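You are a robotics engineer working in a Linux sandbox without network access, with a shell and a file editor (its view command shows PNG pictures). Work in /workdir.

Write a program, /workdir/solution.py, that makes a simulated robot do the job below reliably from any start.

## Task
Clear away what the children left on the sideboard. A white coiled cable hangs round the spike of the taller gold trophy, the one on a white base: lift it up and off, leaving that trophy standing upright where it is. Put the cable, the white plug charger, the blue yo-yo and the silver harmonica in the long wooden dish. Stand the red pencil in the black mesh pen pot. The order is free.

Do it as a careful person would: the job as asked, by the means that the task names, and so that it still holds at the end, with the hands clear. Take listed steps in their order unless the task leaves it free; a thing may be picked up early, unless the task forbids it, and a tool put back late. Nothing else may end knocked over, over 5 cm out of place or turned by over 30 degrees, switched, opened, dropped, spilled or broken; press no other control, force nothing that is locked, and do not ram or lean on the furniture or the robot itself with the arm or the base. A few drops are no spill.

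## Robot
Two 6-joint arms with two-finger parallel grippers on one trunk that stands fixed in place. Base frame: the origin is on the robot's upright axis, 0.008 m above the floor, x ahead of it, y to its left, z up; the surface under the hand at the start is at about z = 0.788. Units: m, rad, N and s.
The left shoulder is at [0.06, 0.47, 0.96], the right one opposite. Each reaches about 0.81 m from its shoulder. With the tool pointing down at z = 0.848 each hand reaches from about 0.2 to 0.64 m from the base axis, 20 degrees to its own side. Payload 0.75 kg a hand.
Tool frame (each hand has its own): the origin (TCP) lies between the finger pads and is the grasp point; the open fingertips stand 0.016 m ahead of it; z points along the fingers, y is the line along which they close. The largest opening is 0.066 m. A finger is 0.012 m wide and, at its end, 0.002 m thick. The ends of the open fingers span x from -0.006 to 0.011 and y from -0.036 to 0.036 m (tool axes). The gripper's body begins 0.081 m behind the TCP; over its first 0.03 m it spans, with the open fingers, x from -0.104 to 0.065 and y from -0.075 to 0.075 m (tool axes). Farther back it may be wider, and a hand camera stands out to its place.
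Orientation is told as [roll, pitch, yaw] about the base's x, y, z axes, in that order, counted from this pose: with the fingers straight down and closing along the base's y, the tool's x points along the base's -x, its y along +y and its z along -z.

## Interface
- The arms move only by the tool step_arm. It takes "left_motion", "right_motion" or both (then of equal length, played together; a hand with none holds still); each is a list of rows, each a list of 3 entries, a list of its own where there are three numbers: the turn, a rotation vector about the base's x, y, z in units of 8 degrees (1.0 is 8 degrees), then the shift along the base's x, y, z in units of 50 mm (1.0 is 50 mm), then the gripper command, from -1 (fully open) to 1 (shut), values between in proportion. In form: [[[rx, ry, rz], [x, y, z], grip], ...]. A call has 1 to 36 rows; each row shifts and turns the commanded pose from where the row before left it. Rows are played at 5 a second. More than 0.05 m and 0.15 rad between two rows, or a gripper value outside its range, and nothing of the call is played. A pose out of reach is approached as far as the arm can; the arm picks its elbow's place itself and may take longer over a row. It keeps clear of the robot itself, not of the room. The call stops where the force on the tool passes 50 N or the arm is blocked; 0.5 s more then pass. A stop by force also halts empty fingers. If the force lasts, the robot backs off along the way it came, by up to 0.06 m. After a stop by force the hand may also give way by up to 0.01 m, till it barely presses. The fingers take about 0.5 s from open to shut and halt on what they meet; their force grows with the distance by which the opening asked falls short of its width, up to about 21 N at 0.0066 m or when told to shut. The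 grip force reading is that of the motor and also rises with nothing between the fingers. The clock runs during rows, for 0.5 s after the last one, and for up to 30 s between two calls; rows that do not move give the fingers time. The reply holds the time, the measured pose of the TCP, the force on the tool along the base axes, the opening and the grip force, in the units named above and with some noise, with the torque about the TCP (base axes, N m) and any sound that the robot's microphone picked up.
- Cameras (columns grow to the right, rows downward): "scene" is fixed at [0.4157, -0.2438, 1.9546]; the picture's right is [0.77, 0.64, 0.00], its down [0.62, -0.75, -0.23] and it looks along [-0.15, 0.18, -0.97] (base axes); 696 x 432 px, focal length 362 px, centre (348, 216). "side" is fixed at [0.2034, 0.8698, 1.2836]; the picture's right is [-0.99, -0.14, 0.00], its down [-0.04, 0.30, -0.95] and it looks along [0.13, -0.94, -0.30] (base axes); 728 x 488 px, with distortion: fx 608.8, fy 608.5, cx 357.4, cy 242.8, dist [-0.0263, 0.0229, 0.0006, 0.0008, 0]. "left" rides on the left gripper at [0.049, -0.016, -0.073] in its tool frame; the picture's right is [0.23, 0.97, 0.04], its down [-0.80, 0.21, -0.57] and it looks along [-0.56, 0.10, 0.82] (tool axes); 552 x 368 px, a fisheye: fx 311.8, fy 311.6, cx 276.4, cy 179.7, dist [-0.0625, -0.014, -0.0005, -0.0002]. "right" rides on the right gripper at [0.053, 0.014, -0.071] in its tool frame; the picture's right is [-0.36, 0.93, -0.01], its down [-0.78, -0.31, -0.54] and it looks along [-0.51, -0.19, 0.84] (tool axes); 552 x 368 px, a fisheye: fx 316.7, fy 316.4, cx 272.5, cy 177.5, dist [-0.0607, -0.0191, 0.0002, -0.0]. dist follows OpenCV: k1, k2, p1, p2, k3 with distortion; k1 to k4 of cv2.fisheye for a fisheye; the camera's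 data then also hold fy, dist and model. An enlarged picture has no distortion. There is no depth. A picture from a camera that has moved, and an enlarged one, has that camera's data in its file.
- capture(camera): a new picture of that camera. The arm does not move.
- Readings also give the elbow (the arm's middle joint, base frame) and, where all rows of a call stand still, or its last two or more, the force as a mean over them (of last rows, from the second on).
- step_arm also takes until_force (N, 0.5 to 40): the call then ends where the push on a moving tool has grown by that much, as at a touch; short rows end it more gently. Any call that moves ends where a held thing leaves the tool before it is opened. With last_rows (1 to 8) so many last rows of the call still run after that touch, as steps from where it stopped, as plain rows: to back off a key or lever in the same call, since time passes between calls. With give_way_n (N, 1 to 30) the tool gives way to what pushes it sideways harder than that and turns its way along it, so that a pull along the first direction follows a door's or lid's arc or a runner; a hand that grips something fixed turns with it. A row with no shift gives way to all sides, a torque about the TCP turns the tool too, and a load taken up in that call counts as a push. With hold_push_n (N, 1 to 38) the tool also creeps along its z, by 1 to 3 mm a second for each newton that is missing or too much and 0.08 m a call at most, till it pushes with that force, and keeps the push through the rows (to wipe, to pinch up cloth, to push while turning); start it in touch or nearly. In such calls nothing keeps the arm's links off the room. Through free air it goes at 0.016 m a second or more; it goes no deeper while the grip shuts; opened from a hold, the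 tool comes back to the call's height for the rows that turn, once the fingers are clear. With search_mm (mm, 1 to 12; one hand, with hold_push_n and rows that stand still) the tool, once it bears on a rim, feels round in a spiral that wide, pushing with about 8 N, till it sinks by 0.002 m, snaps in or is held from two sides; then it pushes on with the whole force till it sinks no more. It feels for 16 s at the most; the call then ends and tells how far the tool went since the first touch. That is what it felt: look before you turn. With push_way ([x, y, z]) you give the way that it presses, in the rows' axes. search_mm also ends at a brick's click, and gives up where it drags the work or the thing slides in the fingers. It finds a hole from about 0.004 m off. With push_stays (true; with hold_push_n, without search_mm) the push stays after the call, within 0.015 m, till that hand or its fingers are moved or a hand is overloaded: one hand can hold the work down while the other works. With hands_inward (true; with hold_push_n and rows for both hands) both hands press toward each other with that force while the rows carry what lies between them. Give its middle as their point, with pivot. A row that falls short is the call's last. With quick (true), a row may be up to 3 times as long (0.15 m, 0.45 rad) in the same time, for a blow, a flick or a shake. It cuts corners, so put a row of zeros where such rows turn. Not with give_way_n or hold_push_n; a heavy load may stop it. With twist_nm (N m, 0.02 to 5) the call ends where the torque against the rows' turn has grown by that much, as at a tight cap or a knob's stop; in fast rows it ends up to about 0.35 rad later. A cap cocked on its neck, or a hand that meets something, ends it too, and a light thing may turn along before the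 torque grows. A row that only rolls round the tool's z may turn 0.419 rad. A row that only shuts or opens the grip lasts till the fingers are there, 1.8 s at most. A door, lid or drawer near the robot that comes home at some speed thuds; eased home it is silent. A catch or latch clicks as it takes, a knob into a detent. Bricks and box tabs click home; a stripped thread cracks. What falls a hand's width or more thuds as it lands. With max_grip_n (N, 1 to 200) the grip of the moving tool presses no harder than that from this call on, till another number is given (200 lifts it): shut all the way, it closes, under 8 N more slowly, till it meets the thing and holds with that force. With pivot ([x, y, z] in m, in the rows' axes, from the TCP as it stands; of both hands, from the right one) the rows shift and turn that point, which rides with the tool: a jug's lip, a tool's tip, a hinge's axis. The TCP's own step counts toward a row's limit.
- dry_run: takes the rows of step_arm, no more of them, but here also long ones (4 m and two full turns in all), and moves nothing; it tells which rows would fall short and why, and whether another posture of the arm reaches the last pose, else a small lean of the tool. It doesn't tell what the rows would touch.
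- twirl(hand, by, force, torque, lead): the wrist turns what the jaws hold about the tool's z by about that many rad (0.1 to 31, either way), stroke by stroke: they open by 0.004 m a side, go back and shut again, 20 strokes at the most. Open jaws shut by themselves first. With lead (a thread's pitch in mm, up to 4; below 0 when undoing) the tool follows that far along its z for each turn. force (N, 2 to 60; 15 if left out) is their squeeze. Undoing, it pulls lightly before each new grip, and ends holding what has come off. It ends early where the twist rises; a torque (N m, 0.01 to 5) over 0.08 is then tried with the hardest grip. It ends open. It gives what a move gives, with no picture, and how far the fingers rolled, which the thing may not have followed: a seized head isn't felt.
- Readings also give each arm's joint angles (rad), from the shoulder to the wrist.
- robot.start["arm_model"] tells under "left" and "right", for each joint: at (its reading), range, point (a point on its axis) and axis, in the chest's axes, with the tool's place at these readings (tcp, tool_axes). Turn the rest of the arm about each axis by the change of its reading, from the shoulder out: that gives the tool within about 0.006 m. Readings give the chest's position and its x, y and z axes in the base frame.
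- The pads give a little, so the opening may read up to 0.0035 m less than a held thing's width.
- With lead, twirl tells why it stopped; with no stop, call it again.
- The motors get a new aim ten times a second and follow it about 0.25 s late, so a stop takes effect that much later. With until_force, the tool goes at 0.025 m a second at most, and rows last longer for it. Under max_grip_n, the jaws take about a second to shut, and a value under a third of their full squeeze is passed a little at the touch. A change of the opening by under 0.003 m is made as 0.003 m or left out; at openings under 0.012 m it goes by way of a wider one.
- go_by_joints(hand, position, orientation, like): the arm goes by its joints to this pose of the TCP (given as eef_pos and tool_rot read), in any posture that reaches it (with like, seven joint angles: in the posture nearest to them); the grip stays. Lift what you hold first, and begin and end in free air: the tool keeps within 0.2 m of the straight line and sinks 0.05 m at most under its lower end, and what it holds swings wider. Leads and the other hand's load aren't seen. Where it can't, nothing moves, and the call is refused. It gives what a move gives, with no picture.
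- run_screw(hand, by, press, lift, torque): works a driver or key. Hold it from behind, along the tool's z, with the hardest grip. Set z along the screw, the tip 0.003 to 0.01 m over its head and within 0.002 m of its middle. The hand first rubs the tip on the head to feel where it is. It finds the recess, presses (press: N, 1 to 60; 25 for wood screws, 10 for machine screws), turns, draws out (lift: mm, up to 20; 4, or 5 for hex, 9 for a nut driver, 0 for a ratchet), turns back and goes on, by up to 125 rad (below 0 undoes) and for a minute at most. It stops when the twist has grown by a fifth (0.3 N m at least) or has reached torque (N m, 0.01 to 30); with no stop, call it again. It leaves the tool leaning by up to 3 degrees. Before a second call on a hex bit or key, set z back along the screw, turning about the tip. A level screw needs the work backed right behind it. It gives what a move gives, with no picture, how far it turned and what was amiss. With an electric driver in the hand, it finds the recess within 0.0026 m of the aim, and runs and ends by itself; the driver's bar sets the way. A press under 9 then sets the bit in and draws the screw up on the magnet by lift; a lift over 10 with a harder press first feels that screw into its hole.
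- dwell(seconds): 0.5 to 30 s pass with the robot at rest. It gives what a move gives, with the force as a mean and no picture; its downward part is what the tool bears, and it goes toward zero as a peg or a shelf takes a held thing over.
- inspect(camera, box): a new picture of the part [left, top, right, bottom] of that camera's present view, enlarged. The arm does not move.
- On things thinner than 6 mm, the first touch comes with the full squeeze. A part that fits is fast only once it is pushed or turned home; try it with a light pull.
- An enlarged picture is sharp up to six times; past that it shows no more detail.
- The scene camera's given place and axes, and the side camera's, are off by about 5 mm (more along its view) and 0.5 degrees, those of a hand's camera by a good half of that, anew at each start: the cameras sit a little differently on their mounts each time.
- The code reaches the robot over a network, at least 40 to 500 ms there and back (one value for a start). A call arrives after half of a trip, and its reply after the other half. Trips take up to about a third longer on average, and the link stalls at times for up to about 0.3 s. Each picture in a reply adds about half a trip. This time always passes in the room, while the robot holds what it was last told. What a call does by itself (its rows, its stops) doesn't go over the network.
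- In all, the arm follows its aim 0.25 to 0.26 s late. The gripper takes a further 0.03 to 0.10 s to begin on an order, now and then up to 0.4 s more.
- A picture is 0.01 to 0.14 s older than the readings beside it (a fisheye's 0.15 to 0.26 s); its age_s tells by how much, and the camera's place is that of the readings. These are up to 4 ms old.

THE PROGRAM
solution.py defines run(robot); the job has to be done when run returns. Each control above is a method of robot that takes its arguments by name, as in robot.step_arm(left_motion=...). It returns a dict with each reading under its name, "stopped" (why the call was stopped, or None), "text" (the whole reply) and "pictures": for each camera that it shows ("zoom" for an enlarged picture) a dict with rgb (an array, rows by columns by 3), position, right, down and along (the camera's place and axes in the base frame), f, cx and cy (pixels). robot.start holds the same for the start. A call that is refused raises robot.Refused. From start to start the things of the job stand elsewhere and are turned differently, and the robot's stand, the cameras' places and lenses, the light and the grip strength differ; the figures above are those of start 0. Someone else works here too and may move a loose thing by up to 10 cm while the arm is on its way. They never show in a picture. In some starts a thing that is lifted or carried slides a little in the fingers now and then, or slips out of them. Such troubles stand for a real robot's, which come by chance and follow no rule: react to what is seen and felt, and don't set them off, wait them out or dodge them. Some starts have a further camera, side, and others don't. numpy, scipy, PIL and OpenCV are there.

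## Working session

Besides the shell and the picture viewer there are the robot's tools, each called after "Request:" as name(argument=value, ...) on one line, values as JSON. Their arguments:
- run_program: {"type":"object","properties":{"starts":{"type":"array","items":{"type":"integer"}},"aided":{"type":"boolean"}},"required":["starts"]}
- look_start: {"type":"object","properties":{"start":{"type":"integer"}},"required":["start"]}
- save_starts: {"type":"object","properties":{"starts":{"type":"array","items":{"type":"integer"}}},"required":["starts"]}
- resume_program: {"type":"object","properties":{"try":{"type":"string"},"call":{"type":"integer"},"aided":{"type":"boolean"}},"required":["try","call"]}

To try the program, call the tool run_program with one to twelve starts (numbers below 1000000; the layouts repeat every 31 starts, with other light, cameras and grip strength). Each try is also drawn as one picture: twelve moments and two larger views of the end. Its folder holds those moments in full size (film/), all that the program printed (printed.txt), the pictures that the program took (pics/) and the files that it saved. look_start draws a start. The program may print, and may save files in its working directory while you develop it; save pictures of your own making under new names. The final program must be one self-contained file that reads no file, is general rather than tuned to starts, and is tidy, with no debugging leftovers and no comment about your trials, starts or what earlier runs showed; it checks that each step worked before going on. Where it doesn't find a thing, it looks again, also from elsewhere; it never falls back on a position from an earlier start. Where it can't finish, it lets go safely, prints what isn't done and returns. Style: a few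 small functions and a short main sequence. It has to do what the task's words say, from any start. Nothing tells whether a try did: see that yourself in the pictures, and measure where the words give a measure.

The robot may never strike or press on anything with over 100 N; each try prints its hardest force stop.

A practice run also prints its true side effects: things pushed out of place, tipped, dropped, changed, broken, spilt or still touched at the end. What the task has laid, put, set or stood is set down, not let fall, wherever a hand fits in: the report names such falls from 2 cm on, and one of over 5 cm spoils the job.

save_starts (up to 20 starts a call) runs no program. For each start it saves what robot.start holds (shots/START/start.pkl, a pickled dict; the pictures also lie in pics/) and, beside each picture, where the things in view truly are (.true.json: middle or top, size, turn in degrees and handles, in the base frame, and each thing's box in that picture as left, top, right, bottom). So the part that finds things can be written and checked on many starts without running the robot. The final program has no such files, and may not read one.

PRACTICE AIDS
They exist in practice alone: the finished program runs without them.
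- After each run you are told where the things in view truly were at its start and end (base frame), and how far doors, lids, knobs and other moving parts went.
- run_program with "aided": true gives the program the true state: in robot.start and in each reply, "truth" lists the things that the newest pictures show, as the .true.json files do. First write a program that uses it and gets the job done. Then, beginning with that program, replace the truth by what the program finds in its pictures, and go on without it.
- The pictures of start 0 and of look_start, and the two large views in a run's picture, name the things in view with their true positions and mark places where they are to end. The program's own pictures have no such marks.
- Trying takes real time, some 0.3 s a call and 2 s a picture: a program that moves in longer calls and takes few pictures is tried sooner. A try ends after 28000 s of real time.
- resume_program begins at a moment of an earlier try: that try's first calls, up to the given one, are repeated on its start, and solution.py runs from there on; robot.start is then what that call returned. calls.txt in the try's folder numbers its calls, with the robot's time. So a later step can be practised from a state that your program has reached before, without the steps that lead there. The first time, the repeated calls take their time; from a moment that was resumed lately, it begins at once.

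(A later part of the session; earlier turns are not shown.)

```bash
cd /workdir; cat src/e_arm.py src/f_calib.py
```

```text
# ---------------------------------------------------------------- The arms

UPPER_ARM, CRANK, FOREARM, HAND = np.hypot(0.3, 0.06), np.arctan2(0.06, 0.3), 0.3, 0.2
LOWEST, HIGHEST = np.array([[-2.0, -1.7, 0.53, -2.85, 0.25, -2.9], [2.0, 1.19, 2.85, 2.85, 2.1, 2.9]])
WIDEST = 0.066
FINGERTIPS = np.array([3, 0, 16]) * MM
# Balls (x, y, z, radius; tool axes) that fill a shut finger and, with some room to spare, the gripper's body.
FINGER = MM * np.array([[0, 1.5, 14, 2], [7, 1.5, 14, 2], [-2, 3, 7, 3], [8, 3, 7, 3], [-4, 5, 0, 4], [8, 5, 0, 4],
                        [-6, 8, -10, 6], [9, 8, -10, 6], [-9, 11, -22, 8], [10, 11, -22, 8],
                        [-15, 16, -40, 12], [14, 16, -40, 12], [-12, 18, -60, 13], [8, 18, -60, 13]])
BODY = MM * np.array([[x, y, -85, 27] for x in (-16, 4) for y in (-60, -30, 0, 30, 60)]
                     + [[-86, 0, -112, 42], [-50, 0, -120, 28], [-10, 0, -118, 46], [0, 0, -155, 52], [0, 0, -200, 50]])


def chain(joints):
    """The TCP's place and axes, the elbow and the wrist, all counted from the shoulder."""
    yaw, lift, bend, *wrist_joints = np.moveaxis(joints, -1, 0)
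    elbow = UPPER_ARM * turn("zy", yaw, lift + CRANK)[..., 2]
    forearm = turn("zy", yaw, lift + bend)
    wrist = elbow + FOREARM * forearm[..., 2]
    axes = forearm @ turn("zyz", *wrist_joints)
    return wrist + HAND * axes[..., 2], axes, elbow, wrist


def solve(place, axes):
    """The joints for a TCP pose counted from the shoulder. Out of reach, the elbow passes its limit."""
    x, y, z = np.moveaxis(place - HAND * axes[..., 2], -1, 0)
    stretch = (x * x + y * y + z * z - UPPER_ARM ** 2 - FOREARM ** 2) / (2 * UPPER_ARM * FOREARM)
    yaw, bend = np.arctan2(y, x), np.arccos(np.clip(stretch, -1, 1))
    lift = np.arctan2(np.hypot(x, y), z) - np.arctan2(FOREARM * np.sin(bend), UPPER_ARM + FOREARM * np.cos(bend))
    hand = np.swapaxes(turn("zy", yaw, lift + bend), -1, -2) @ axes
    return vectors(yaw, lift - CRANK, bend + CRANK - excess(stretch, 1), np.arctan2(hand[..., 1, 2], hand[..., 0, 2]),
                   np.arccos(np.clip(hand[..., 2, 2], -1, 1)), np.arctan2(hand[..., 2, 1], -hand[..., 2, 0]))


def lead(joints, sense):
    """How far the command must lie ahead of joints that move in the given sense: sag and friction."""
    reach = length(chain(joints)[3][:2])
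    return np.radians([0, -2.6 * reach, -0.55, 0, 0, 0] + sense * [0.06, 0.5 + 1.2 * reach, 0.46, 0.2, 0.28, 0])


def steps_of(joints):
    """The TCP's turns and shifts between successive rows of joints."""
    places, axes, *_ = chain(np.array(joints))
    return Rotation.from_matrix(axes[1:] @ np.swapaxes(axes[:-1], 1, 2)).as_rotvec(), np.diff(places, axis=0)


class Arm:
    """One arm: where it truly is, and moves that make up for its soft joints."""

    def __init__(self, robot, side):
        self.robot, self.side, self.reply = robot, side, robot.start
        self.sign = 1 if side == "left" else -1
        self.shoulder = np.array([0.06, 0.47 * self.sign, 0.96])
        self.errors = np.zeros(15)  # of the joints, the shoulder's place, and the camera's place and turn
        self.command, self.opening = self.joints, WIDEST
        self.sense, self.trim = np.zeros(6), np.zeros((2, 6))
        self.picture = robot.start["pictures"][side]
        (place, axes, *_), (eye, camera) = chain(self.joints), camera_frame(self.picture)
        self.mount = (eye - place - self.shoulder) @ axes, axes.T @ camera
        self.parked = solve(np.array([0.02, -0.22 * self.sign, 0.09]), turn("zy", -1.48 * self.sign, np.pi))

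    @property
    def joints(self):
        axes = turn("zyxy", *self.reply[self.side + "_tool_rot"][::-1], np.pi)
        return solve(self.reply[self.side + "_eef_pos"] - self.shoulder, axes)

    @property
    def width(self):
        return self.reply[self.side + "_gripper_width"]

    def tool(self, joints):
        """The true place and axes of the TCP at these joint readings."""
        place, axes, *_ = chain(joints + self.errors[:6])
        return place + self.shoulder + self.errors[6:9], axes

    def joints_for(self, place, axes):
        return solve(place - self.shoulder - self.errors[6:9], axes) - self.errors[:6]

    def camera(self, joints):
        place, axes = self.tool(joints)
        return place + axes @ (self.mount[0] + self.errors[9:12]), axes @ turn("xyz", *self.errors[12:]) @ self.mount[1]

    def fingers(self, opening):
        spread = np.multiply.outer(opening, [[0, 0.5, 0]])
        return np.concatenate([(FINGER[:, :3] + spread) * [1, side, 1] for side in (1, -1)], axis=-2)

    def blind_spots(self, opening):
        """The mask of the hand camera's picture that the fingers and the lens's rim hide."""
        size = self.picture["rgb"].shape[:2]
        skin = (FINGER[:, 3, None, None] + 2 * MM) * np.vstack([np.eye(3), -np.eye(3)])
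        hulls = [(half[:, None] + skin)[:-2].reshape(-1, 3) for half in np.split(self.fingers(opening), 2)]
        mask = paint(size, [lens(self.picture, (hull - self.mount[0]) @ self.mount[1]) for hull in hulls])
        return grow(mask, 3) | (length(vectors(*np.indices(size)) - np.divide(size, 2)) > 0.53 * size[1])

    def gaps(self, room, joints, opening, without=None):
        """The gap between each ball of the arm and the nearest thing, the table or the robot itself."""
        place, axes, elbow, wrist = chain(joints + self.errors[:6])
        balls = np.vstack([BODY, np.r_[self.mount[0] - 0.005 * self.mount[1][:, 2], 0.017]])
        links = [elbow + share * (wrist - elbow) for share in np.arange(0, 0.9, 0.14)] + [0.6 * elbow, 0.8 * elbow]
        local = np.concatenate([placed(self.fingers(opening), place, axes), placed(balls[:, :3], place, axes),
                                np.stack(links, axis=-2)], axis=-2)
        radii = np.r_[FINGER[:, 3], FINGER[:, 3], balls[:, 3], [0.045] * len(links)]
        points = local + self.shoulder + self.errors[6:9]
        x, y, z = np.moveaxis(points, -1, 0)
        table = z - room.table + np.where(radii < 7 * MM, 0.012, 0)  # fingertips may touch it
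        trunk = np.maximum(x - 0.18, np.minimum(z - 0.87, self.sign * y + 0.12))
        base = np.maximum(length(local[..., :2]) - 0.09, local[..., 2] - 0.06) + (radii == 0.045)
        return np.minimum.reduce([room.distance(points, without), table, trunk, base]) - radii

    def follow(self, path, learn=True):
        """Go through these joints, one set a row. True if all rows were played."""
        commands = [self.command]
        for joints, step in zip(path, np.diff(path, axis=0, prepend=[self.joints])):
            self.sense = np.clip(self.sense + step / 0.001, -1, 1)
            aim = joints + lead(joints, self.sense) + (self.trim * [1 - self.sense, 1 + self.sense]).mean(axis=0)
            turns, shifts = steps_of([commands[-1], aim])
            parts = int(max(length(turns[0]) / 0.135, length(shifts[0]) / 0.045)) + 1
            commands += list(np.linspace(commands[-1], aim, parts + 1)[1:])
        rows = [[(spin / np.radians(8)).tolist(), (shift / 0.05).tolist(), 1 - 2 * self.opening / WIDEST]
                for spin, shift in zip(*steps_of(commands))]
        for first in range(0, len(rows), 36):
            self.reply = self.robot.step_arm(**{self.side + "_motion": rows[first:first + 36]})
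            if self.reply["stopped"] or "out of reach" in self.reply["text"]:
                self.command = self.joints
                return False
        self.command = commands[-1]
        if learn:
            miss = np.clip(path[-1] - self.joints, -0.02, 0.02)
            self.trim += 0.7 * miss * [self.sense == -1, self.sense == 1]
        return True

    def swing(self, joints, pace=1.0):
        """Go to these joints, turning each one evenly, with a soft start and end."""
        turns, shifts = steps_of(np.linspace(self.joints, joints, 9))
        count = int(max(length(turns).sum() / 0.095, length(shifts).sum() / 0.03) / pace) + 2
        share = np.linspace(0, 1, count + 1)[1:, None]
        return self.follow(self.joints + (share - 0.07 * np.sin(2 * np.pi * share)) * (joints - self.joints))

    def slide(self, place, axes, stages=1, touching=False):
        """Go straight to this pose, in stages that each correct the last. False if something is in the way."""
        start, start_axes = self.tool(self.joints)
        spin = Rotation.from_matrix(axes @ start_axes.T).as_rotvec()
        count = int(max(length(place - start) / 0.009, length(spin) / 0.05) / stages) + 1
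        for shares in np.linspace(0, 1, stages * count + 1)[1:].reshape(stages, count, 1):
            places = start + shares * (place - start)
            path = self.joints_for(places, Rotation.from_rotvec(shares * spin).as_matrix() @ start_axes)
            played = self.follow(np.clip(path, LOWEST - 0.1, HIGHEST + 0.03), learn=not (touching and shares[-1] == 1))
            if not played or length(self.tool(self.joints)[0] - places[-1]) > 0.009:
                return False
        return True

    def grip(self, opening):
        self.opening = float(np.clip(opening, 0, WIDEST))
        rows = [[[0, 0, 0], [0, 0, 0], 1 - 2 * self.opening / WIDEST]] * 2
        self.reply = self.robot.step_arm(**{self.side + "_motion": rows})

    def fold(self):
        """Draw the hand straight back to the shoulder, then park it over the robot's own deck."""
        yaw = self.joints[0]
        self.swing(solve(np.array([0.2 * np.cos(yaw), 0.2 * np.sin(yaw), 0.18]), turn("y", np.pi)))
        self.swing(self.parked)

    def look(self, room):
        self.reply = self.robot.dwell(seconds=0.5)
        picture, joints = self.robot.capture(camera=self.side)["pictures"][self.side], self.joints
        return View(picture, lambda: self.camera(joints), self.blind_spots(self.width), room.table_points())


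def strain(joints, margin=0.0):
    """By how much joints lie outside their range."""
    return (excess(joints + margin - HIGHEST) + excess(LOWEST + margin - joints)).sum(axis=-1)


def route(room, arm, start, goal, load=None, margin=0.02):
    """Joint waypoints from start to goal that keep clear of everything, or None.

    A load is the name of the held thing and its corners in tool axes; it is kept over the table."""
    def clearance(joints):
        gap = arm.gaps(room, joints, WIDEST if load is None else arm.width, load and load[0]).min(axis=-1)
        if load:
            corners = placed(load[1], *arm.tool(joints))
            gap = np.minimum.reduce([gap, room.distance(corners, load[0]).min(axis=-1),
                                     corners[..., 2].min(axis=-1) - room.table, room.depth(corners).mean(axis=-1)])
        return gap

    def is_free(first, second):
        joints = np.linspace(first, second, int(length((second - first) * levers) / 0.008) + 2)
        needed = (ends + 0.2 * length((joints[:, None] - nodes[:2]) * levers)).min(axis=1)
        return (clearance(joints) > np.minimum(needed, margin)).all()

    levers = np.array([0.55, 0.55, 0.4, 0.2, 0.22, 0.12])
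    nodes = start + RANDOM.random((500, 1)) * (goal - start) + RANDOM.normal(size=(500, 6)) * RANDOM.uniform(0.05, 0.6, (500, 1))
    nodes = np.vstack([start, goal, nodes[(strain(nodes) == 0) & (clearance(nodes) > margin + 0.005)][:150]])
    ends = clearance(nodes[:2]) - 2 * MM
    costs, cleared = length((nodes[:, None] - nodes) * levers) + 0.05, set()
    for _ in range(400):
        before = dijkstra(costs, indices=1, return_predecessors=True)[1]
        if before[0] < 0:
            break
        way = [0]
        while way[-1] != 1:
            way.append(before[way[-1]])
        blocked = next((leg for leg in zip(way, way[1:]) if leg not in cleared and not is_free(*nodes[list(leg)])), None)
        if blocked is None:
            return nodes[way[1:]]
        cleared.update(zip(way, way[1:way.index(blocked[1])]))
        costs[blocked] = costs[blocked[::-1]] = np.inf
    return None


def travel(room, arm, goal, load=None, margin=0.02):
    """Take the arm to these joints by a clear way. True if it got there."""
    for room_to_spare in (margin, margin / 2):
        way = route(room, arm, arm.joints, goal, load, room_to_spare)
        if way is not None:
            return all(arm.swing(joints, 0.7 if load else 1.0) for joints in way)
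    return False


def park(room, arm):
    """Take the arm out of the scene camera's way."""
    for _ in range(3):
        if abs(arm.joints - arm.parked).max() < 0.1 or travel(room, arm, arm.parked):
            return
        place, axes = arm.tool(arm.joints)
        arm.slide(place + 0.02 * (UP - axes[:, 2]), axes)


# ---------------------------------------------------------------- Looking with the hands; calibration

ARM_DOUBT = np.r_[np.radians([0.4, 0.4, 0.4, 3, 3, 3]), [0.02] * 3, [1.5 * MM] * 3, np.radians([0.25] * 3)]
ROOM_DOUBT = np.r_[5 * MM, 5 * MM, 8 * MM, np.radians([0.4] * 3), 8 * MM]
TIP_CORNERS = np.array([[10, 33, 15.5], [10, -33, 15.5]]) * MM


def viewpoints(room, arm, targets, count, nearest, farthest, margin):
    """Joints from which the hand camera sees as many of the targets as it can, each from another side."""
    tries = 6000
    axes = turn("zyz", *RANDOM.uniform([-np.pi, 2.0, -np.pi], [np.pi, np.pi, np.pi], (tries, 3)).T)
    aims = targets[RANDOM.integers(len(targets), size=(2, tries))].mean(axis=0)
    sight = RANDOM.uniform(nearest, farthest, (tries, 1)) * unit(RANDOM.normal([-0.25, 0, 1], [0.1, 0.15, 0], (tries, 3)))
    joints = arm.joints_for(aims - (axes @ (arm.mount[0] + sight)[..., None])[..., 0], axes)
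    joints = joints[(strain(joints, 0.05) == 0) & (abs(joints[:, 3]) < 1.5) & (abs(joints[:, 5]) < 2.4)][:1500]
    joints = joints[arm.gaps(room, joints, WIDEST).min(axis=1) > margin + 0.01]
    eyes, cameras = arm.camera(joints)
    rays = targets - eyes[:, None]
    pixels = np.moveaxis(lens(arm.picture, rays @ cameras), -1, 0)[::-1]
    seen = ndimage.map_coordinates(ndimage.binary_dilation(arm.blind_spots(WIDEST), iterations=35, border_value=1),
                                   pixels, order=0, cval=1) == 0
    if "trophy" in room.things:
        on_the_way = eyes[:, None] + np.linspace(0, 0.75, 16)[:, None, None, None] * rays
        seen &= room.things["trophy"].distance(on_the_way).min(axis=0) > 0.02
    worth = np.sqrt((seen * np.minimum(farthest / length(rays), 1) ** 2).sum(axis=1))
    joints, eyes, worth = joints[worth > 0], eyes[worth > 0], worth[worth > 0]
    marks, novelty, chosen = np.hstack([joints[:, 3:] * [1, 1, 0.4], 6 * eyes]), np.full(len(joints), 1.5), []
    for _ in range(min(count, len(joints))):
        chosen.append(np.argmax(worth * novelty))
        novelty = np.minimum(novelty, length(marks - marks[chosen[-1]]))
    return sorted(joints[chosen], key=lambda each: each[5] + each[3])


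def look_at(room, arm, targets, count, nearest=0.18, farthest=0.3, margin=0.02):
    """Views of the targets from several sides."""
    return [arm.look(room) for joints in viewpoints(room, arm, np.array(targets), count, nearest, farthest, margin)
            if travel(room, arm, joints, margin=margin)]


def fingertip_pixels(arm, views):
    """Where the hand camera sees the corners of the open fingertips: they are dark in every view."""
    brightest = np.percentile([view.picture["rgb"].mean(axis=2) for view in views], 80, axis=0)
    found = []
    for corner in TIP_CORNERS:
        tip, root = lens(arm.picture, (corner * [[1, 1, 1], [0.3, 1.15, 0]] - arm.mount[0]) @ arm.mount[1])
        patch = cv2.resize(cv2.getRectSubPix(np.float32(brightest), (41, 41), tuple(tip)), None, fx=3, fy=3)
        dark = np.argwhere(patch < np.percentile(patch, [1, 70]).mean())[:, ::-1]
        found.append(tip + (dark[np.argmax(dark @ (tip - root))] - 61) / 3)
    return np.array(found)


def landmarks(thing):
    """Points on a thing that any view of it pins down."""
    ends = {"pencil": [-0.05, 0.05], "harmonica": [-0.03, 0.03]}.get(thing.name, [0.0])
    return placed(vectors(ends, 0, thing.shape.points[0, 2]), thing.origin, thing.axes)


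def sightings(room, views, names, doubt):
    """For each landmark in each view: the view, its name, its height and its direction from the camera."""
    found = []
    for view in views:
        eye, axes = view.locate()
        for name in names:
            thing = room.things[name]
            if view.look_up(view.hidden, thing.origin[None])[0] and doubt < 0.01:
                continue
            if doubt > 0.01:
                thing = find(name, view, room.table, length(AREA[..., :2] - thing.origin[:2]) < doubt)
            else:
                thing = fit(thing, [view], shift=doubt, scale=0.01)
            rim = thing and silhouette(thing.shape, thing.pose[None], view)[0]
            if thing and thing.score > SEEN and view.look_up(view.hidden, rim).mean() < 0.4:
                found += [(view, (name, i), point[2] - room.table, (point - eye) @ axes)
                          for i, point in enumerate(sorted(landmarks(thing), key=lambda p: p @ room.things[name].axes[:, 0]))]
    return found


def adjust(room, arms, seen, tips):
    """Find the errors of arms and cameras that make all sightings agree. Returns the middle miss."""
    keys = sorted({key for _, key, _, _ in seen})
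    places = np.array([landmarks(room.things[name])[i, :2] for name, i in keys])
    home = solve(np.array([0.24, 0, 0.2]), turn("y", np.pi))  # the readings are truest in this posture

    def misses(values):
        room.errors, arms[0].errors, arms[1].errors, shifts = np.split(values, [7, 22, 37])
        spots = dict(zip(keys, places + shifts.reshape(-1, 2)))
        cameras = {view: view.locate() for view in {view for view, *_ in seen}}
        result = [room.errors / ROOM_DOUBT]
        for arm, pixels in zip(arms, tips):
            eye, axes = arm.camera(home)
            result += [arm.errors / ARM_DOUBT, (arm.tool(home)[0] - arm.shoulder - chain(home)[0]) / (2.5 * MM),
                       (lens(arm.picture, (placed(TIP_CORNERS, *arm.tool(home)) - eye) @ axes) - pixels).ravel() / 1.2]
        rays = np.array([(np.r_[spots[key], room.table + height] - cameras[view][0]) @ cameras[view][1]
                         for view, key, height, _ in seen])
        off = (rays - length(rays)[:, None] * unit(np.array([ray for *_, ray in seen]))) / MM
        return np.concatenate(result + [(off / (1 + (length(off)[:, None] / softness) ** 2) ** 0.35).ravel()])

    values = np.r_[room.errors, arms[0].errors, arms[1].errors, np.zeros(places.size)]
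    for softness in (10, 1.5):
        values = least_squares(misses, values, x_scale=0.01, max_nfev=15).x
    return np.median(length(misses(values)[-3 * len(seen):].reshape(-1, 3))) * MM


def calibrate(room, arms):
    """Look at the small things with both hands, and learn where the hands and cameras truly are."""
    names = [name for name in JOBS if name != "cable" and name in room.things]
    views, tips = [], []
    for arm in arms:
        own = look_at(room, arm, [point for name in names for point in landmarks(room.things[name])], 6, margin=0.04)
        views, tips = views + own, tips + [fingertip_pixels(arm, own)]
        travel(room, arm, arm.parked, margin=0.04)
    scene = copy(room.view)
    scene.hidden = np.zeros_like(scene.hidden)
    for doubt in (0.08, 5 * MM, 2 * MM):
        miss = adjust(room, arms, sightings(room, views, names, doubt) + sightings(room, [scene], names, 2 * MM), tips)
        for name in names:
            room.things[name].pose[2] = room.table
            room.things[name] = fit(room.things[name], [scene], shift=8 * MM, tries=1000)
    return miss
```

```bash
cd /workdir; cat solution.py; cat dev/t7.py dev/common.py dev/draw.py dev/ortho.py dev/t4.py dev/mont.py; ls shots/0 shots/0/pics; cat shots/0/pics/*scene*.true.json | head -120
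```

```text
import numpy as np, pickle, time
from scipy.spatial.transform import Rotation as Rot
DOWN=np.diag([-1.,1,-1])
UPPER,FORE,HAND,CRANK=np.hypot(.3,.06),.3,.2,np.arctan2(.06,.3)
def shoulder(h): return np.array([.06,.47 if h=='left' else -.47,.96])
def fk(h,q):
    q=np.atleast_2d(q)
    up=Rot.from_euler('ZY',np.c_[q[:,0],q[:,1]+CRANK]); fo=Rot.from_euler('ZY',np.c_[q[:,0],q[:,1]+q[:,2]])
    R=(fo*Rot.from_euler('ZYZ',q[:,3:])).as_matrix()
    e=shoulder(h)+up.apply([0,0,UPPER]); w=e+fo.apply([0,0,FORE])
    return w+HAND*R[:,:,2],R,e,w
def ik(h,p,R):
    w=p-HAND*R[:,2]-shoulder(h); r=np.hypot(*w[:2]); d=np.linalg.norm(w)
    bend=np.arccos((d*d-UPPER**2-FORE**2)/(2*UPPER*FORE))
    a=np.arctan2(r,w[2])-np.arctan2(FORE*np.sin(bend),UPPER+FORE*np.cos(bend))
    yaw=np.arctan2(w[1],w[0])
    W=Rot.from_euler('ZY',[yaw,a+bend]).as_matrix().T@R
    return np.array([yaw,a-CRANK,bend+CRANK,np.arctan2(W[1,2],W[0,2]),np.arccos(W[2,2]),np.arctan2(W[2,1],-W[2,0])])
def pose(r,h): return np.array(r[h+'_eef_pos']), Rot.from_euler('xyz',r[h+'_tool_rot']).as_matrix()@DOWN
def joints(r,h):
    q=np.delete(r[h+'_joint angles'],2)
    return q*([-1,1,1,-1,1,-1] if h=='left' else 1)
def aim(az,lean,roll=0): return Rot.from_euler('ZYZ',[az,180-lean,roll],degrees=True).as_matrix()
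def proj(p,X):
    d=np.array(X)-p['position']; z=d@p['along']
    return np.array([p['cx']+p['f']*(d@p['right'])/z,p['cy']+p['f']*(d@p['down'])/z])
class Bot:
    def __init__(s,robot):
        s.robot=robot; s.r=robot.start; s.g={'left':-1,'right':-1}; s.log=[]
    def play(s,h,P,R,**kw):
        rows=[[list(Rot.from_matrix(R[i+1]@R[i].T).as_rotvec()/np.radians(8)),list((P[i+1]-P[i])/.05),s.g[h]] for i in range(len(P)-1)]
        for i in range(0,len(rows),36): s.r=s.robot.step_arm(**{h+'_motion':rows[i:i+36]},**kw)
        pm,Rm=pose(s.r,h)
        print(h,np.round(P[-1],3),'err',np.round((pm-P[-1])*1000,1),np.round(np.degrees(Rot.from_matrix(Rm@R[-1].T).as_rotvec()),1),'F',s.r[h+'_wrist_force'],'w',s.r[h+'_gripper_width'],s.r['stopped'],[l for l in s.r['text'].split('\n') if 'reach' in l],s.r['t'])
    def line(s,h,p,R=None,v=.03,**kw):
        p0,R0=pose(s.r,h); R=R0 if R is None else R
        w=Rot.from_matrix(R@R0.T).as_rotvec()
        n=int(max(1,np.ceil(np.linalg.norm(p-p0)/v),np.ceil(np.linalg.norm(w)/.13)))
        t=np.linspace(0,1,n+1)[:,None]
        s.play(h,p0+t*(p-p0),Rot.from_rotvec(t*w).as_matrix()@R0,**kw)
    def swing(s,h,p,R):
        q0=joints(s.r,h); q1=ik(h,np.array(p),R)
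        assert np.isfinite(q1).all(),(p,q1)
        for n in range(1,99):
            P,Rs,_,_=fk(h,np.linspace(q0,q1,n+1))
            if np.linalg.norm(np.diff(P,axis=0),axis=1).max()<.045 and (Rot.from_matrix(Rs[1:])*Rot.from_matrix(Rs[:-1]).inv()).magnitude().max()<.14: break
        s.play(h,P,Rs)
    def grip(s,h,g):
        s.g[h]=g; s.r=s.robot.step_arm(**{h+'_motion':[[[0,0,0],[0,0,0],g]]})
    def cap(s,tag,cam):
        r=s.robot.capture(camera=cam); s.log.append((tag,{k:v for k,v in s.r.items() if k!='pictures'},r)); return r
    def zoom(s,tag,cam,X,half,pic=None):
        p=pic or s.robot.start['pictures'][cam]; u=proj(p,X); k=half*p['f']/((X-p['position'])@p['along'])
        try: r=s.robot.inspect(camera=cam,box=[u[0]-k,u[1]-k,u[0]+k,u[1]+k])
        except s.robot.Refused as e: print('refused',e); return
        s.log.append((tag,{k:v for k,v in s.r.items() if k!='pictures'},r)); return r
def things(r):
    return {('small trophy' if o['name']=='trophy' and o['size'][2]<.25 else o['name']):o for o in r['truth']}
def run(robot):
    import builtins
    b=Bot(robot); T=things(robot.start); global print
    print=lambda *a,**k:None
    for h,s in(('left',1),('right',-1)):
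        q=joints(b.r,h)
        b.swing(h,shoulder(h)+[.2*np.cos(q[0]),.2*np.sin(q[0]),.17],aim(0,0))
        b.swing(h,np.array([.08,.25*s,1.05]),aim(-85*s,0))
    p=b.cap('park','scene')['pictures']['scene']
    def zoom(cam,X,half):
        p=robot.start['pictures'][cam]; X=np.array(X); u=proj(p,X); k=half*p['f']/((X-p['position'])@p['along']); H,W=p['rgb'].shape[:2]
        try: robot.inspect(camera=cam,box=list(np.clip([u[0]-k,u[1]-k,u[0]+k,u[1]+k],0,[W,H,W,H])))
        except robot.Refused: pass
    G=np.array([proj(p,[x,y,.8]) for x in np.arange(.18,.86,.02) for y in np.arange(-.56,.57,.02)]).clip(0,[695,431])
    size=np.array([696,432])*p['f']/1150
    lo,hi=G.min(0),G.max(0); n=np.ceil((hi-lo)/size); step=(hi-lo+1)/n
    for c in np.unique((G-lo)//step,axis=0):
        robot.inspect(camera='scene',box=list(np.clip(np.r_[lo+c*step-1,lo+(c+1)*step+1],0,[696,432]*2)))
    zoom('scene',T['coiled cable']['centre'],.09)
    if 'side' in robot.start['pictures']: zoom('side',np.array(T['coiled cable']['centre'])+[0,0,.03],.1)
    if abs(T['trophy']['centre'][0]-.428)<.002:
        b.swing('left',np.array([.08,.25,1.05]),aim(-85,0)); b.swing('left',np.array([.1,.68,1.1]),aim(0,0))
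        b.g['right']=0.2
        for az in(0,45,90,135,180):
            X=np.array([.3,-.05,1.0]); b.swing('right',X,aim(az,0)); b.cap('shape','right'); zoom('side',X+[0,0,.1],.14); zoom('scene',X+[0,0,.1],.14)
    pickle.dump(b.log,open('log.pkl','wb'))
from t4 import *
class Fake:
    def __init__(s,n): s.f,s.ts,_,_=tiles(n); s.start=load(n)
    def capture(s,camera): s.i=0; return {'pictures':{'scene':s.f}}
    def inspect(s,camera,box): s.i+=1; return {'pictures':{'zoom':s.f}}
_op=sol.overhead_picture
def getroom(s):
    rb=Fake(s); sol.overhead_picture=lambda w,p,t:_op(w,rb.ts,t)
    room=sol.Room(rb); room.survey(); return room
def roompic(room):
    v=room.view; im=overlay(v,room.things.values(),mask=False)
    for k,col in((2,(255,255,0)),(20,(255,0,255))):
        for p in v.pixels(sol.SPACE[:,:,0][room.clutter[:,:,k]<0]+sol.UP*room.table): cv2.circle(im,(int(p[0])+k//8,int(p[1])),1,col,-1)
    y=np.array([-.7,.7]); e=v.pixels(sol.vectors(room.edge[0]+room.edge[1]*y,y,room.table)).astype(int); cv2.line(im,tuple(e[0]),tuple(e[1]),(0,0,255),1)
    return im[150:790,100:1350]
if __name__=='__main__':
  ims=[]
  for s in S:
    t0=time.time(); T=truth(s); room=getroom(s); line=''
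    for n in N:
        t=room.things.get(n)
        if t is None: line+=f' | {n} NONE'; continue
        tr=T[N[n]]
        line+=' |%s%s %.2f %3.0f %3.0f'%(n[:3],'' if t.shape is sol.SHAPES[n][0] else '*',t.score,*(t.pose[:2]-tr['centre'][:2])*1e3)
    print(s,line,'%.1fs'%(time.time()-t0),room.robot.i)
    ims.append(roompic(room))
  cv2.imwrite('../view/m1.png',montage(ims,3,S,.53))
import json,pickle,glob,os
import numpy as np
def starts(): return sorted(int(os.path.basename(os.path.dirname(p))) for p in glob.glob('/workdir/shots/*/start.pkl'))
def load(s): return pickle.load(open(f'/workdir/shots/{s}/start.pkl','rb'))
def truth(s):
    t={}
    for f in glob.glob(f'/workdir/shots/{s}/pics/*.true.json'):
        for o in json.load(open(f))['things']:
            n=o['name']
            if n=='trophy' and o['size'][2]<0.25: n='small trophy'
            t[n]=o
    return t
from scipy.spatial.transform import Rotation as Rot
def project(p,X):
    d=np.atleast_2d(X)-p['position']
    c=d@np.array([p['right'],p['down'],p['along']]).T
    if p.get('model')=='fisheye':
        r=np.hypot(c[:,0],c[:,1])+1e-12; th=np.arctan2(r,c[:,2]); k=p['dist']
        td=th*(1+k[0]*th**2+k[1]*th**4+k[2]*th**6+k[3]*th**8)
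        xy=c[:,:2]*(td/r)[:,None]
    else:
        xy=c[:,:2]/c[:,2:]
        if p.get('model')=='radial':
            k=p['dist']; r2=(xy**2).sum(1,keepdims=True); xy=xy*(1+k[0]*r2+k[1]*r2**2)
    return xy*[p['f'],p.get('fy',p['f'])]+[p['cx'],p['cy']]
def perturb(p,w,t,about=None):
    R=Rot.from_rotvec(w).as_matrix(); q=dict(p)
    a=p['position'] if about is None else np.array(about)
    q['position']=a+R@(p['position']-a)+t
    for k in('right','down','along'): q[k]=R@p[k]
    return q
def rays(p,uv):
    xy=(np.atleast_2d(uv)-[p['cx'],p['cy']])/[p['f'],p.get('fy',p['f'])]
    if p.get('model')=='fisheye':
        td=np.linalg.norm(xy,axis=1)+1e-12; th=td.copy(); k=p['dist']
        for _ in range(12): th=td/(1+k[0]*th**2+k[1]*th**4+k[2]*th**6+k[3]*th**8)
        c=np.c_[xy*(np.sin(th)/td)[:,None],np.cos(th)]
    else:
        c=np.c_[xy,np.ones(len(xy))]; c/=np.linalg.norm(c,axis=1,keepdims=True)
    return c@np.array([p['right'],p['down'],p['along']])
import numpy as np,cv2
import sol
def rimpts(t,view):
    sh=t.shape; P=sol.placed(t.scale*sh.points,t.origin,t.axes); out=sol.unit(np.cross(sh.tangents@t.axes.T,view.locate()[0]-P)); up=t.axes[:,2]
    return view.pixels(P+t.scale*(sh.tube*out+sh.rise*up*np.sign(out@up)[:,None]))
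def overlay(view,things,k=1,mask=True):
    im=view.picture['rgb'][:,:,::-1].copy()
    if mask: im[view.hidden>0]=im[view.hidden>0]*.75+np.array([40,0,40])
    if k!=1: im=cv2.resize(im,None,fx=k,fy=k)
    for t in things:
        if t is None: continue
        u=(rimpts(t,view)+.5)*k-.5
        for p in u: cv2.circle(im,tuple(np.rint(np.clip(p,-9999,9999)*8).astype(int)),10,(0,255,0),-1,16,3)
        if t.name=='cable':
            a=(view.pixels(sol.placed(np.array([[.035,0,.007],[.08,0,.007]]),t.origin,t.axes))*k).astype(int); cv2.line(im,tuple(a[0]),tuple(a[1]),(0,0,255),2)
        cv2.putText(im,'%s %.2f'%(t.name[:3],t.score),tuple(np.clip(u.max(0),-9999,9999).astype(int)),0,.5,(0,0,255),1)
    return im
from common import *
import cv2,sys
from mont import montage
def loadpic(f):
    j=json.load(open(f.replace('.png','.json'))); p={k:(np.array(v) if isinstance(v,list) else v) for k,v in j.items()}
    p['rgb']=cv2.imread(f)[:,:,::-1].copy(); return p
S=(0,1,2,3,6,8,9,11,13,14,18,28)
def tiles(s):
    fs=sorted(glob.glob(f'/workdir/runs/006_start{s}/pics/*zoom.png'))
    if s==0: fs=fs[:8]
    return loadpic(f'/workdir/runs/006_start{s}/pics/006_scene.png'),[loadpic(f) for f in fs[:-2]],loadpic(fs[-2]),loadpic(fs[-1])
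def ortho(ts,z=.795):
    X,Y=np.meshgrid(np.arange(.85,.15,-.001),np.arange(.6,-.6,-.001),indexing='ij')
    P=np.c_[X.ravel(),Y.ravel(),np.full(X.size,z)]; out=np.zeros(X.shape+(3,),np.uint8)
    for p in ts:
        uv=project(p,P).reshape(X.shape+(2,)).astype(np.float32)
        cv2.remap(p['rgb'],uv,None,cv2.INTER_LINEAR,out,cv2.BORDER_TRANSPARENT)
    return out
if __name__=='__main__':
    ims=[ortho(tiles(s)[1])[:,:,::-1] for s in S]
    cv2.imwrite('../view/m1.png',montage(ims[:6],2,S[:6],.8)); cv2.imwrite('../view/m2.png',montage(ims[6:],2,S[6:],.8))
from ortho import *
import sol,time
from draw import *
np.set_printoptions(precision=1,suppress=True,linewidth=200)
N={'dish':'carved wooden dish','pen pot':'pen pot','cable':'coiled cable','trophy':'trophy','yo-yo':'yo-yo','pencil':'coloured pencil','harmonica':'harmonica','charger':'plug charger'}
NOM={'dish':(0,.3),'pen pot':(0,.08),'cable':(1,.07),'trophy':(2,.332),'yo-yo':(0,.055),'pencil':(2,.15),'harmonica':(0,.1025),'charger':(0,.062)}
if __name__=='__main__':
  ims=[]; sol.SEEN=float(sys.argv[1])
  for s in S:
    t0=time.time(); T=truth(s); z=T['pen pot']['foot_top_z'][0]
    f,ts,_,_=tiles(s); p=sol.overhead_picture(f,ts,z); fr=sol.camera_frame(p); v=sol.View(p,lambda:fr); v.hidden=sol.grow(p['rgb'].max(2)==0,3)
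    A=sol.AREA; ok=(A[...,0]>.22)&(A[...,0]<.73)&(abs(A[...,1])<.52); th={}; line=''
    for n in N:
        if n=='trophy':
            t=sol.fit(sol.Thing(n,sol.SHAPES[n][0],np.r_[th['cable'].pose[:2],z,0,0,0,1]),[v],shift=.015,yaw=1,tries=2500)
        elif n=='cable':
            t=sol.find(n,v,z+.215,ok,tilt=.35,tries=1000); t=t and sol.aim_plugs(t,[v])
        else: t=sol.find(n,v,z,ok)
        th[n]=t
        if t is None: line+=f' | {n} NONE'; continue
        if n not in('dish','cable'): v.hidden|=v.outline(t)
        if n=='trophy': v.hidden|=v.outline(th['cable'])
        tr=T[N[n]]; k=tr['size'][NOM[n][0]]/NOM[n][1] if 'size' in tr else np.nan
        line+=' |%s %.2f %3.0f %3.0f %+.2f'%(n[:3],t.score,*(t.pose[:2]-tr['centre'][:2])*1e3,t.scale-k)
    print(s,line,'%.1fs'%(time.time()-t0))
    ims.append(overlay(v,th.values())[150:760,130:1230])
  cv2.imwrite('../view/m1.png',montage(ims[:6],2,S[:6],.9)); cv2.imwrite('../view/m2.png',montage(ims[6:],2,S[6:],.9))
import sys,cv2,numpy as np
def montage(ims,cols,labels=None,scale=1.0):
    h=max(i.shape[0] for i in ims); w=max(i.shape[1] for i in ims)
    rows=(len(ims)+cols-1)//cols
    M=np.zeros((rows*h,cols*w,3),np.uint8)
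    for k,i in enumerate(ims):
        r,c=divmod(k,cols)
        i=i.copy()
        if i.ndim==2: i=cv2.cvtColor(i,cv2.COLOR_GRAY2BGR)
        if labels is not None: cv2.putText(i,str(labels[k]),(4,16),0,0.5,(0,255,255),1)
        M[r*h:r*h+i.shape[0],c*w:c*w+i.shape[1]]=i
    if scale!=1: M=cv2.resize(M,None,fx=scale,fy=scale,interpolation=cv2.INTER_AREA if scale<1 else cv2.INTER_CUBIC)
    return M
if __name__=='__main__':
    out,cols,scale=sys.argv[1],int(sys.argv[2]),float(sys.argv[3])
    fs=sys.argv[4:]
    cv2.imwrite(out,montage([cv2.imread(f) for f in fs],cols,['/'.join(f.split('/')[-3:]).replace('pics/','').replace('.png','') for f in fs],scale))
shots/0:
pics
start.pkl

shots/0/pics:
000_left.json
000_left.png
000_left.true.json
000_right.json
000_right.png
000_right.true.json
000_scene.json
000_scene.png
000_scene.true.json
000_side.json
000_side.png
000_side.true.json
{"time_s": 0.0, "things": [{"name": "coiled cable", "centre": [0.43, 0.278, 1.018], "corners": [[0.45, 0.238, 1.018], [0.444, 0.32, 1.025], [0.396, 0.294, 1.013], [0.432, 0.23, 1.017]], "top_z": 1.025, "box": [462, 142, 489, 175]}, {"name": "carved wooden dish", "centre": [0.492, -0.257, 0.81], "size": [0.277, 0.126, 0.044], "yaw": -109.0, "tilt": 0, "foot_top_z": [0.787, 0.832], "box": [322, 289, 410, 361]}, {"name": "plug charger", "centre": [0.412, 0.14, 0.799], "size": [0.058, 0.034, 0.022], "yaw": -130.0, "tilt": 0, "foot_top_z": [0.787, 0.81], "box": [414, 204, 433, 217]}, {"name": "yo-yo", "centre": [0.282, 0.027, 0.805], "size": [0.053, 0.053, 0.035], "yaw": 94.0, "tilt": 0, "foot_top_z": [0.787, 0.822], "box": [362, 203, 379, 220]}, {"name": "harmonica", "centre": [0.335, -0.134, 0.798], "size": [0.1, 0.028, 0.022], "yaw": -171.0, "tilt": 0, "foot_top_z": [0.787, 0.809], "box": [337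, 249, 367, 270]}, {"name": "coloured pencil", "centre": [0.435, -0.036, 0.791], "size": [0.008, 0.007, 0.15], "yaw": -90.0, "tilt": 90, "foot_top_z": [0.787, 0.794], "box": [377, 242, 415, 273]}, {"name": "pen pot", "centre": [0.338, -0.326, 0.836], "size": [0.08, 0.08, 0.098], "yaw": 122.0, "tilt": 0, "foot_top_z": [0.787, 0.885], "box": [296, 294, 327, 324]}, {"name": "trophy", "centre": [0.428, 0.289, 0.961], "size": [0.072, 0.072, 0.346], "yaw": -85.0, "tilt": 0, "foot_top_z": [0.787, 1.134], "box": [441, 142, 488, 193]}, {"name": "framed certificate", "centre": [0.675, 0.117, 0.912], "size": [0.188, 0.043, 0.248], "yaw": -92.0, "tilt": 0, "foot_top_z": [0.787, 1.036], "box": [461, 226, 537, 288]}]}
```

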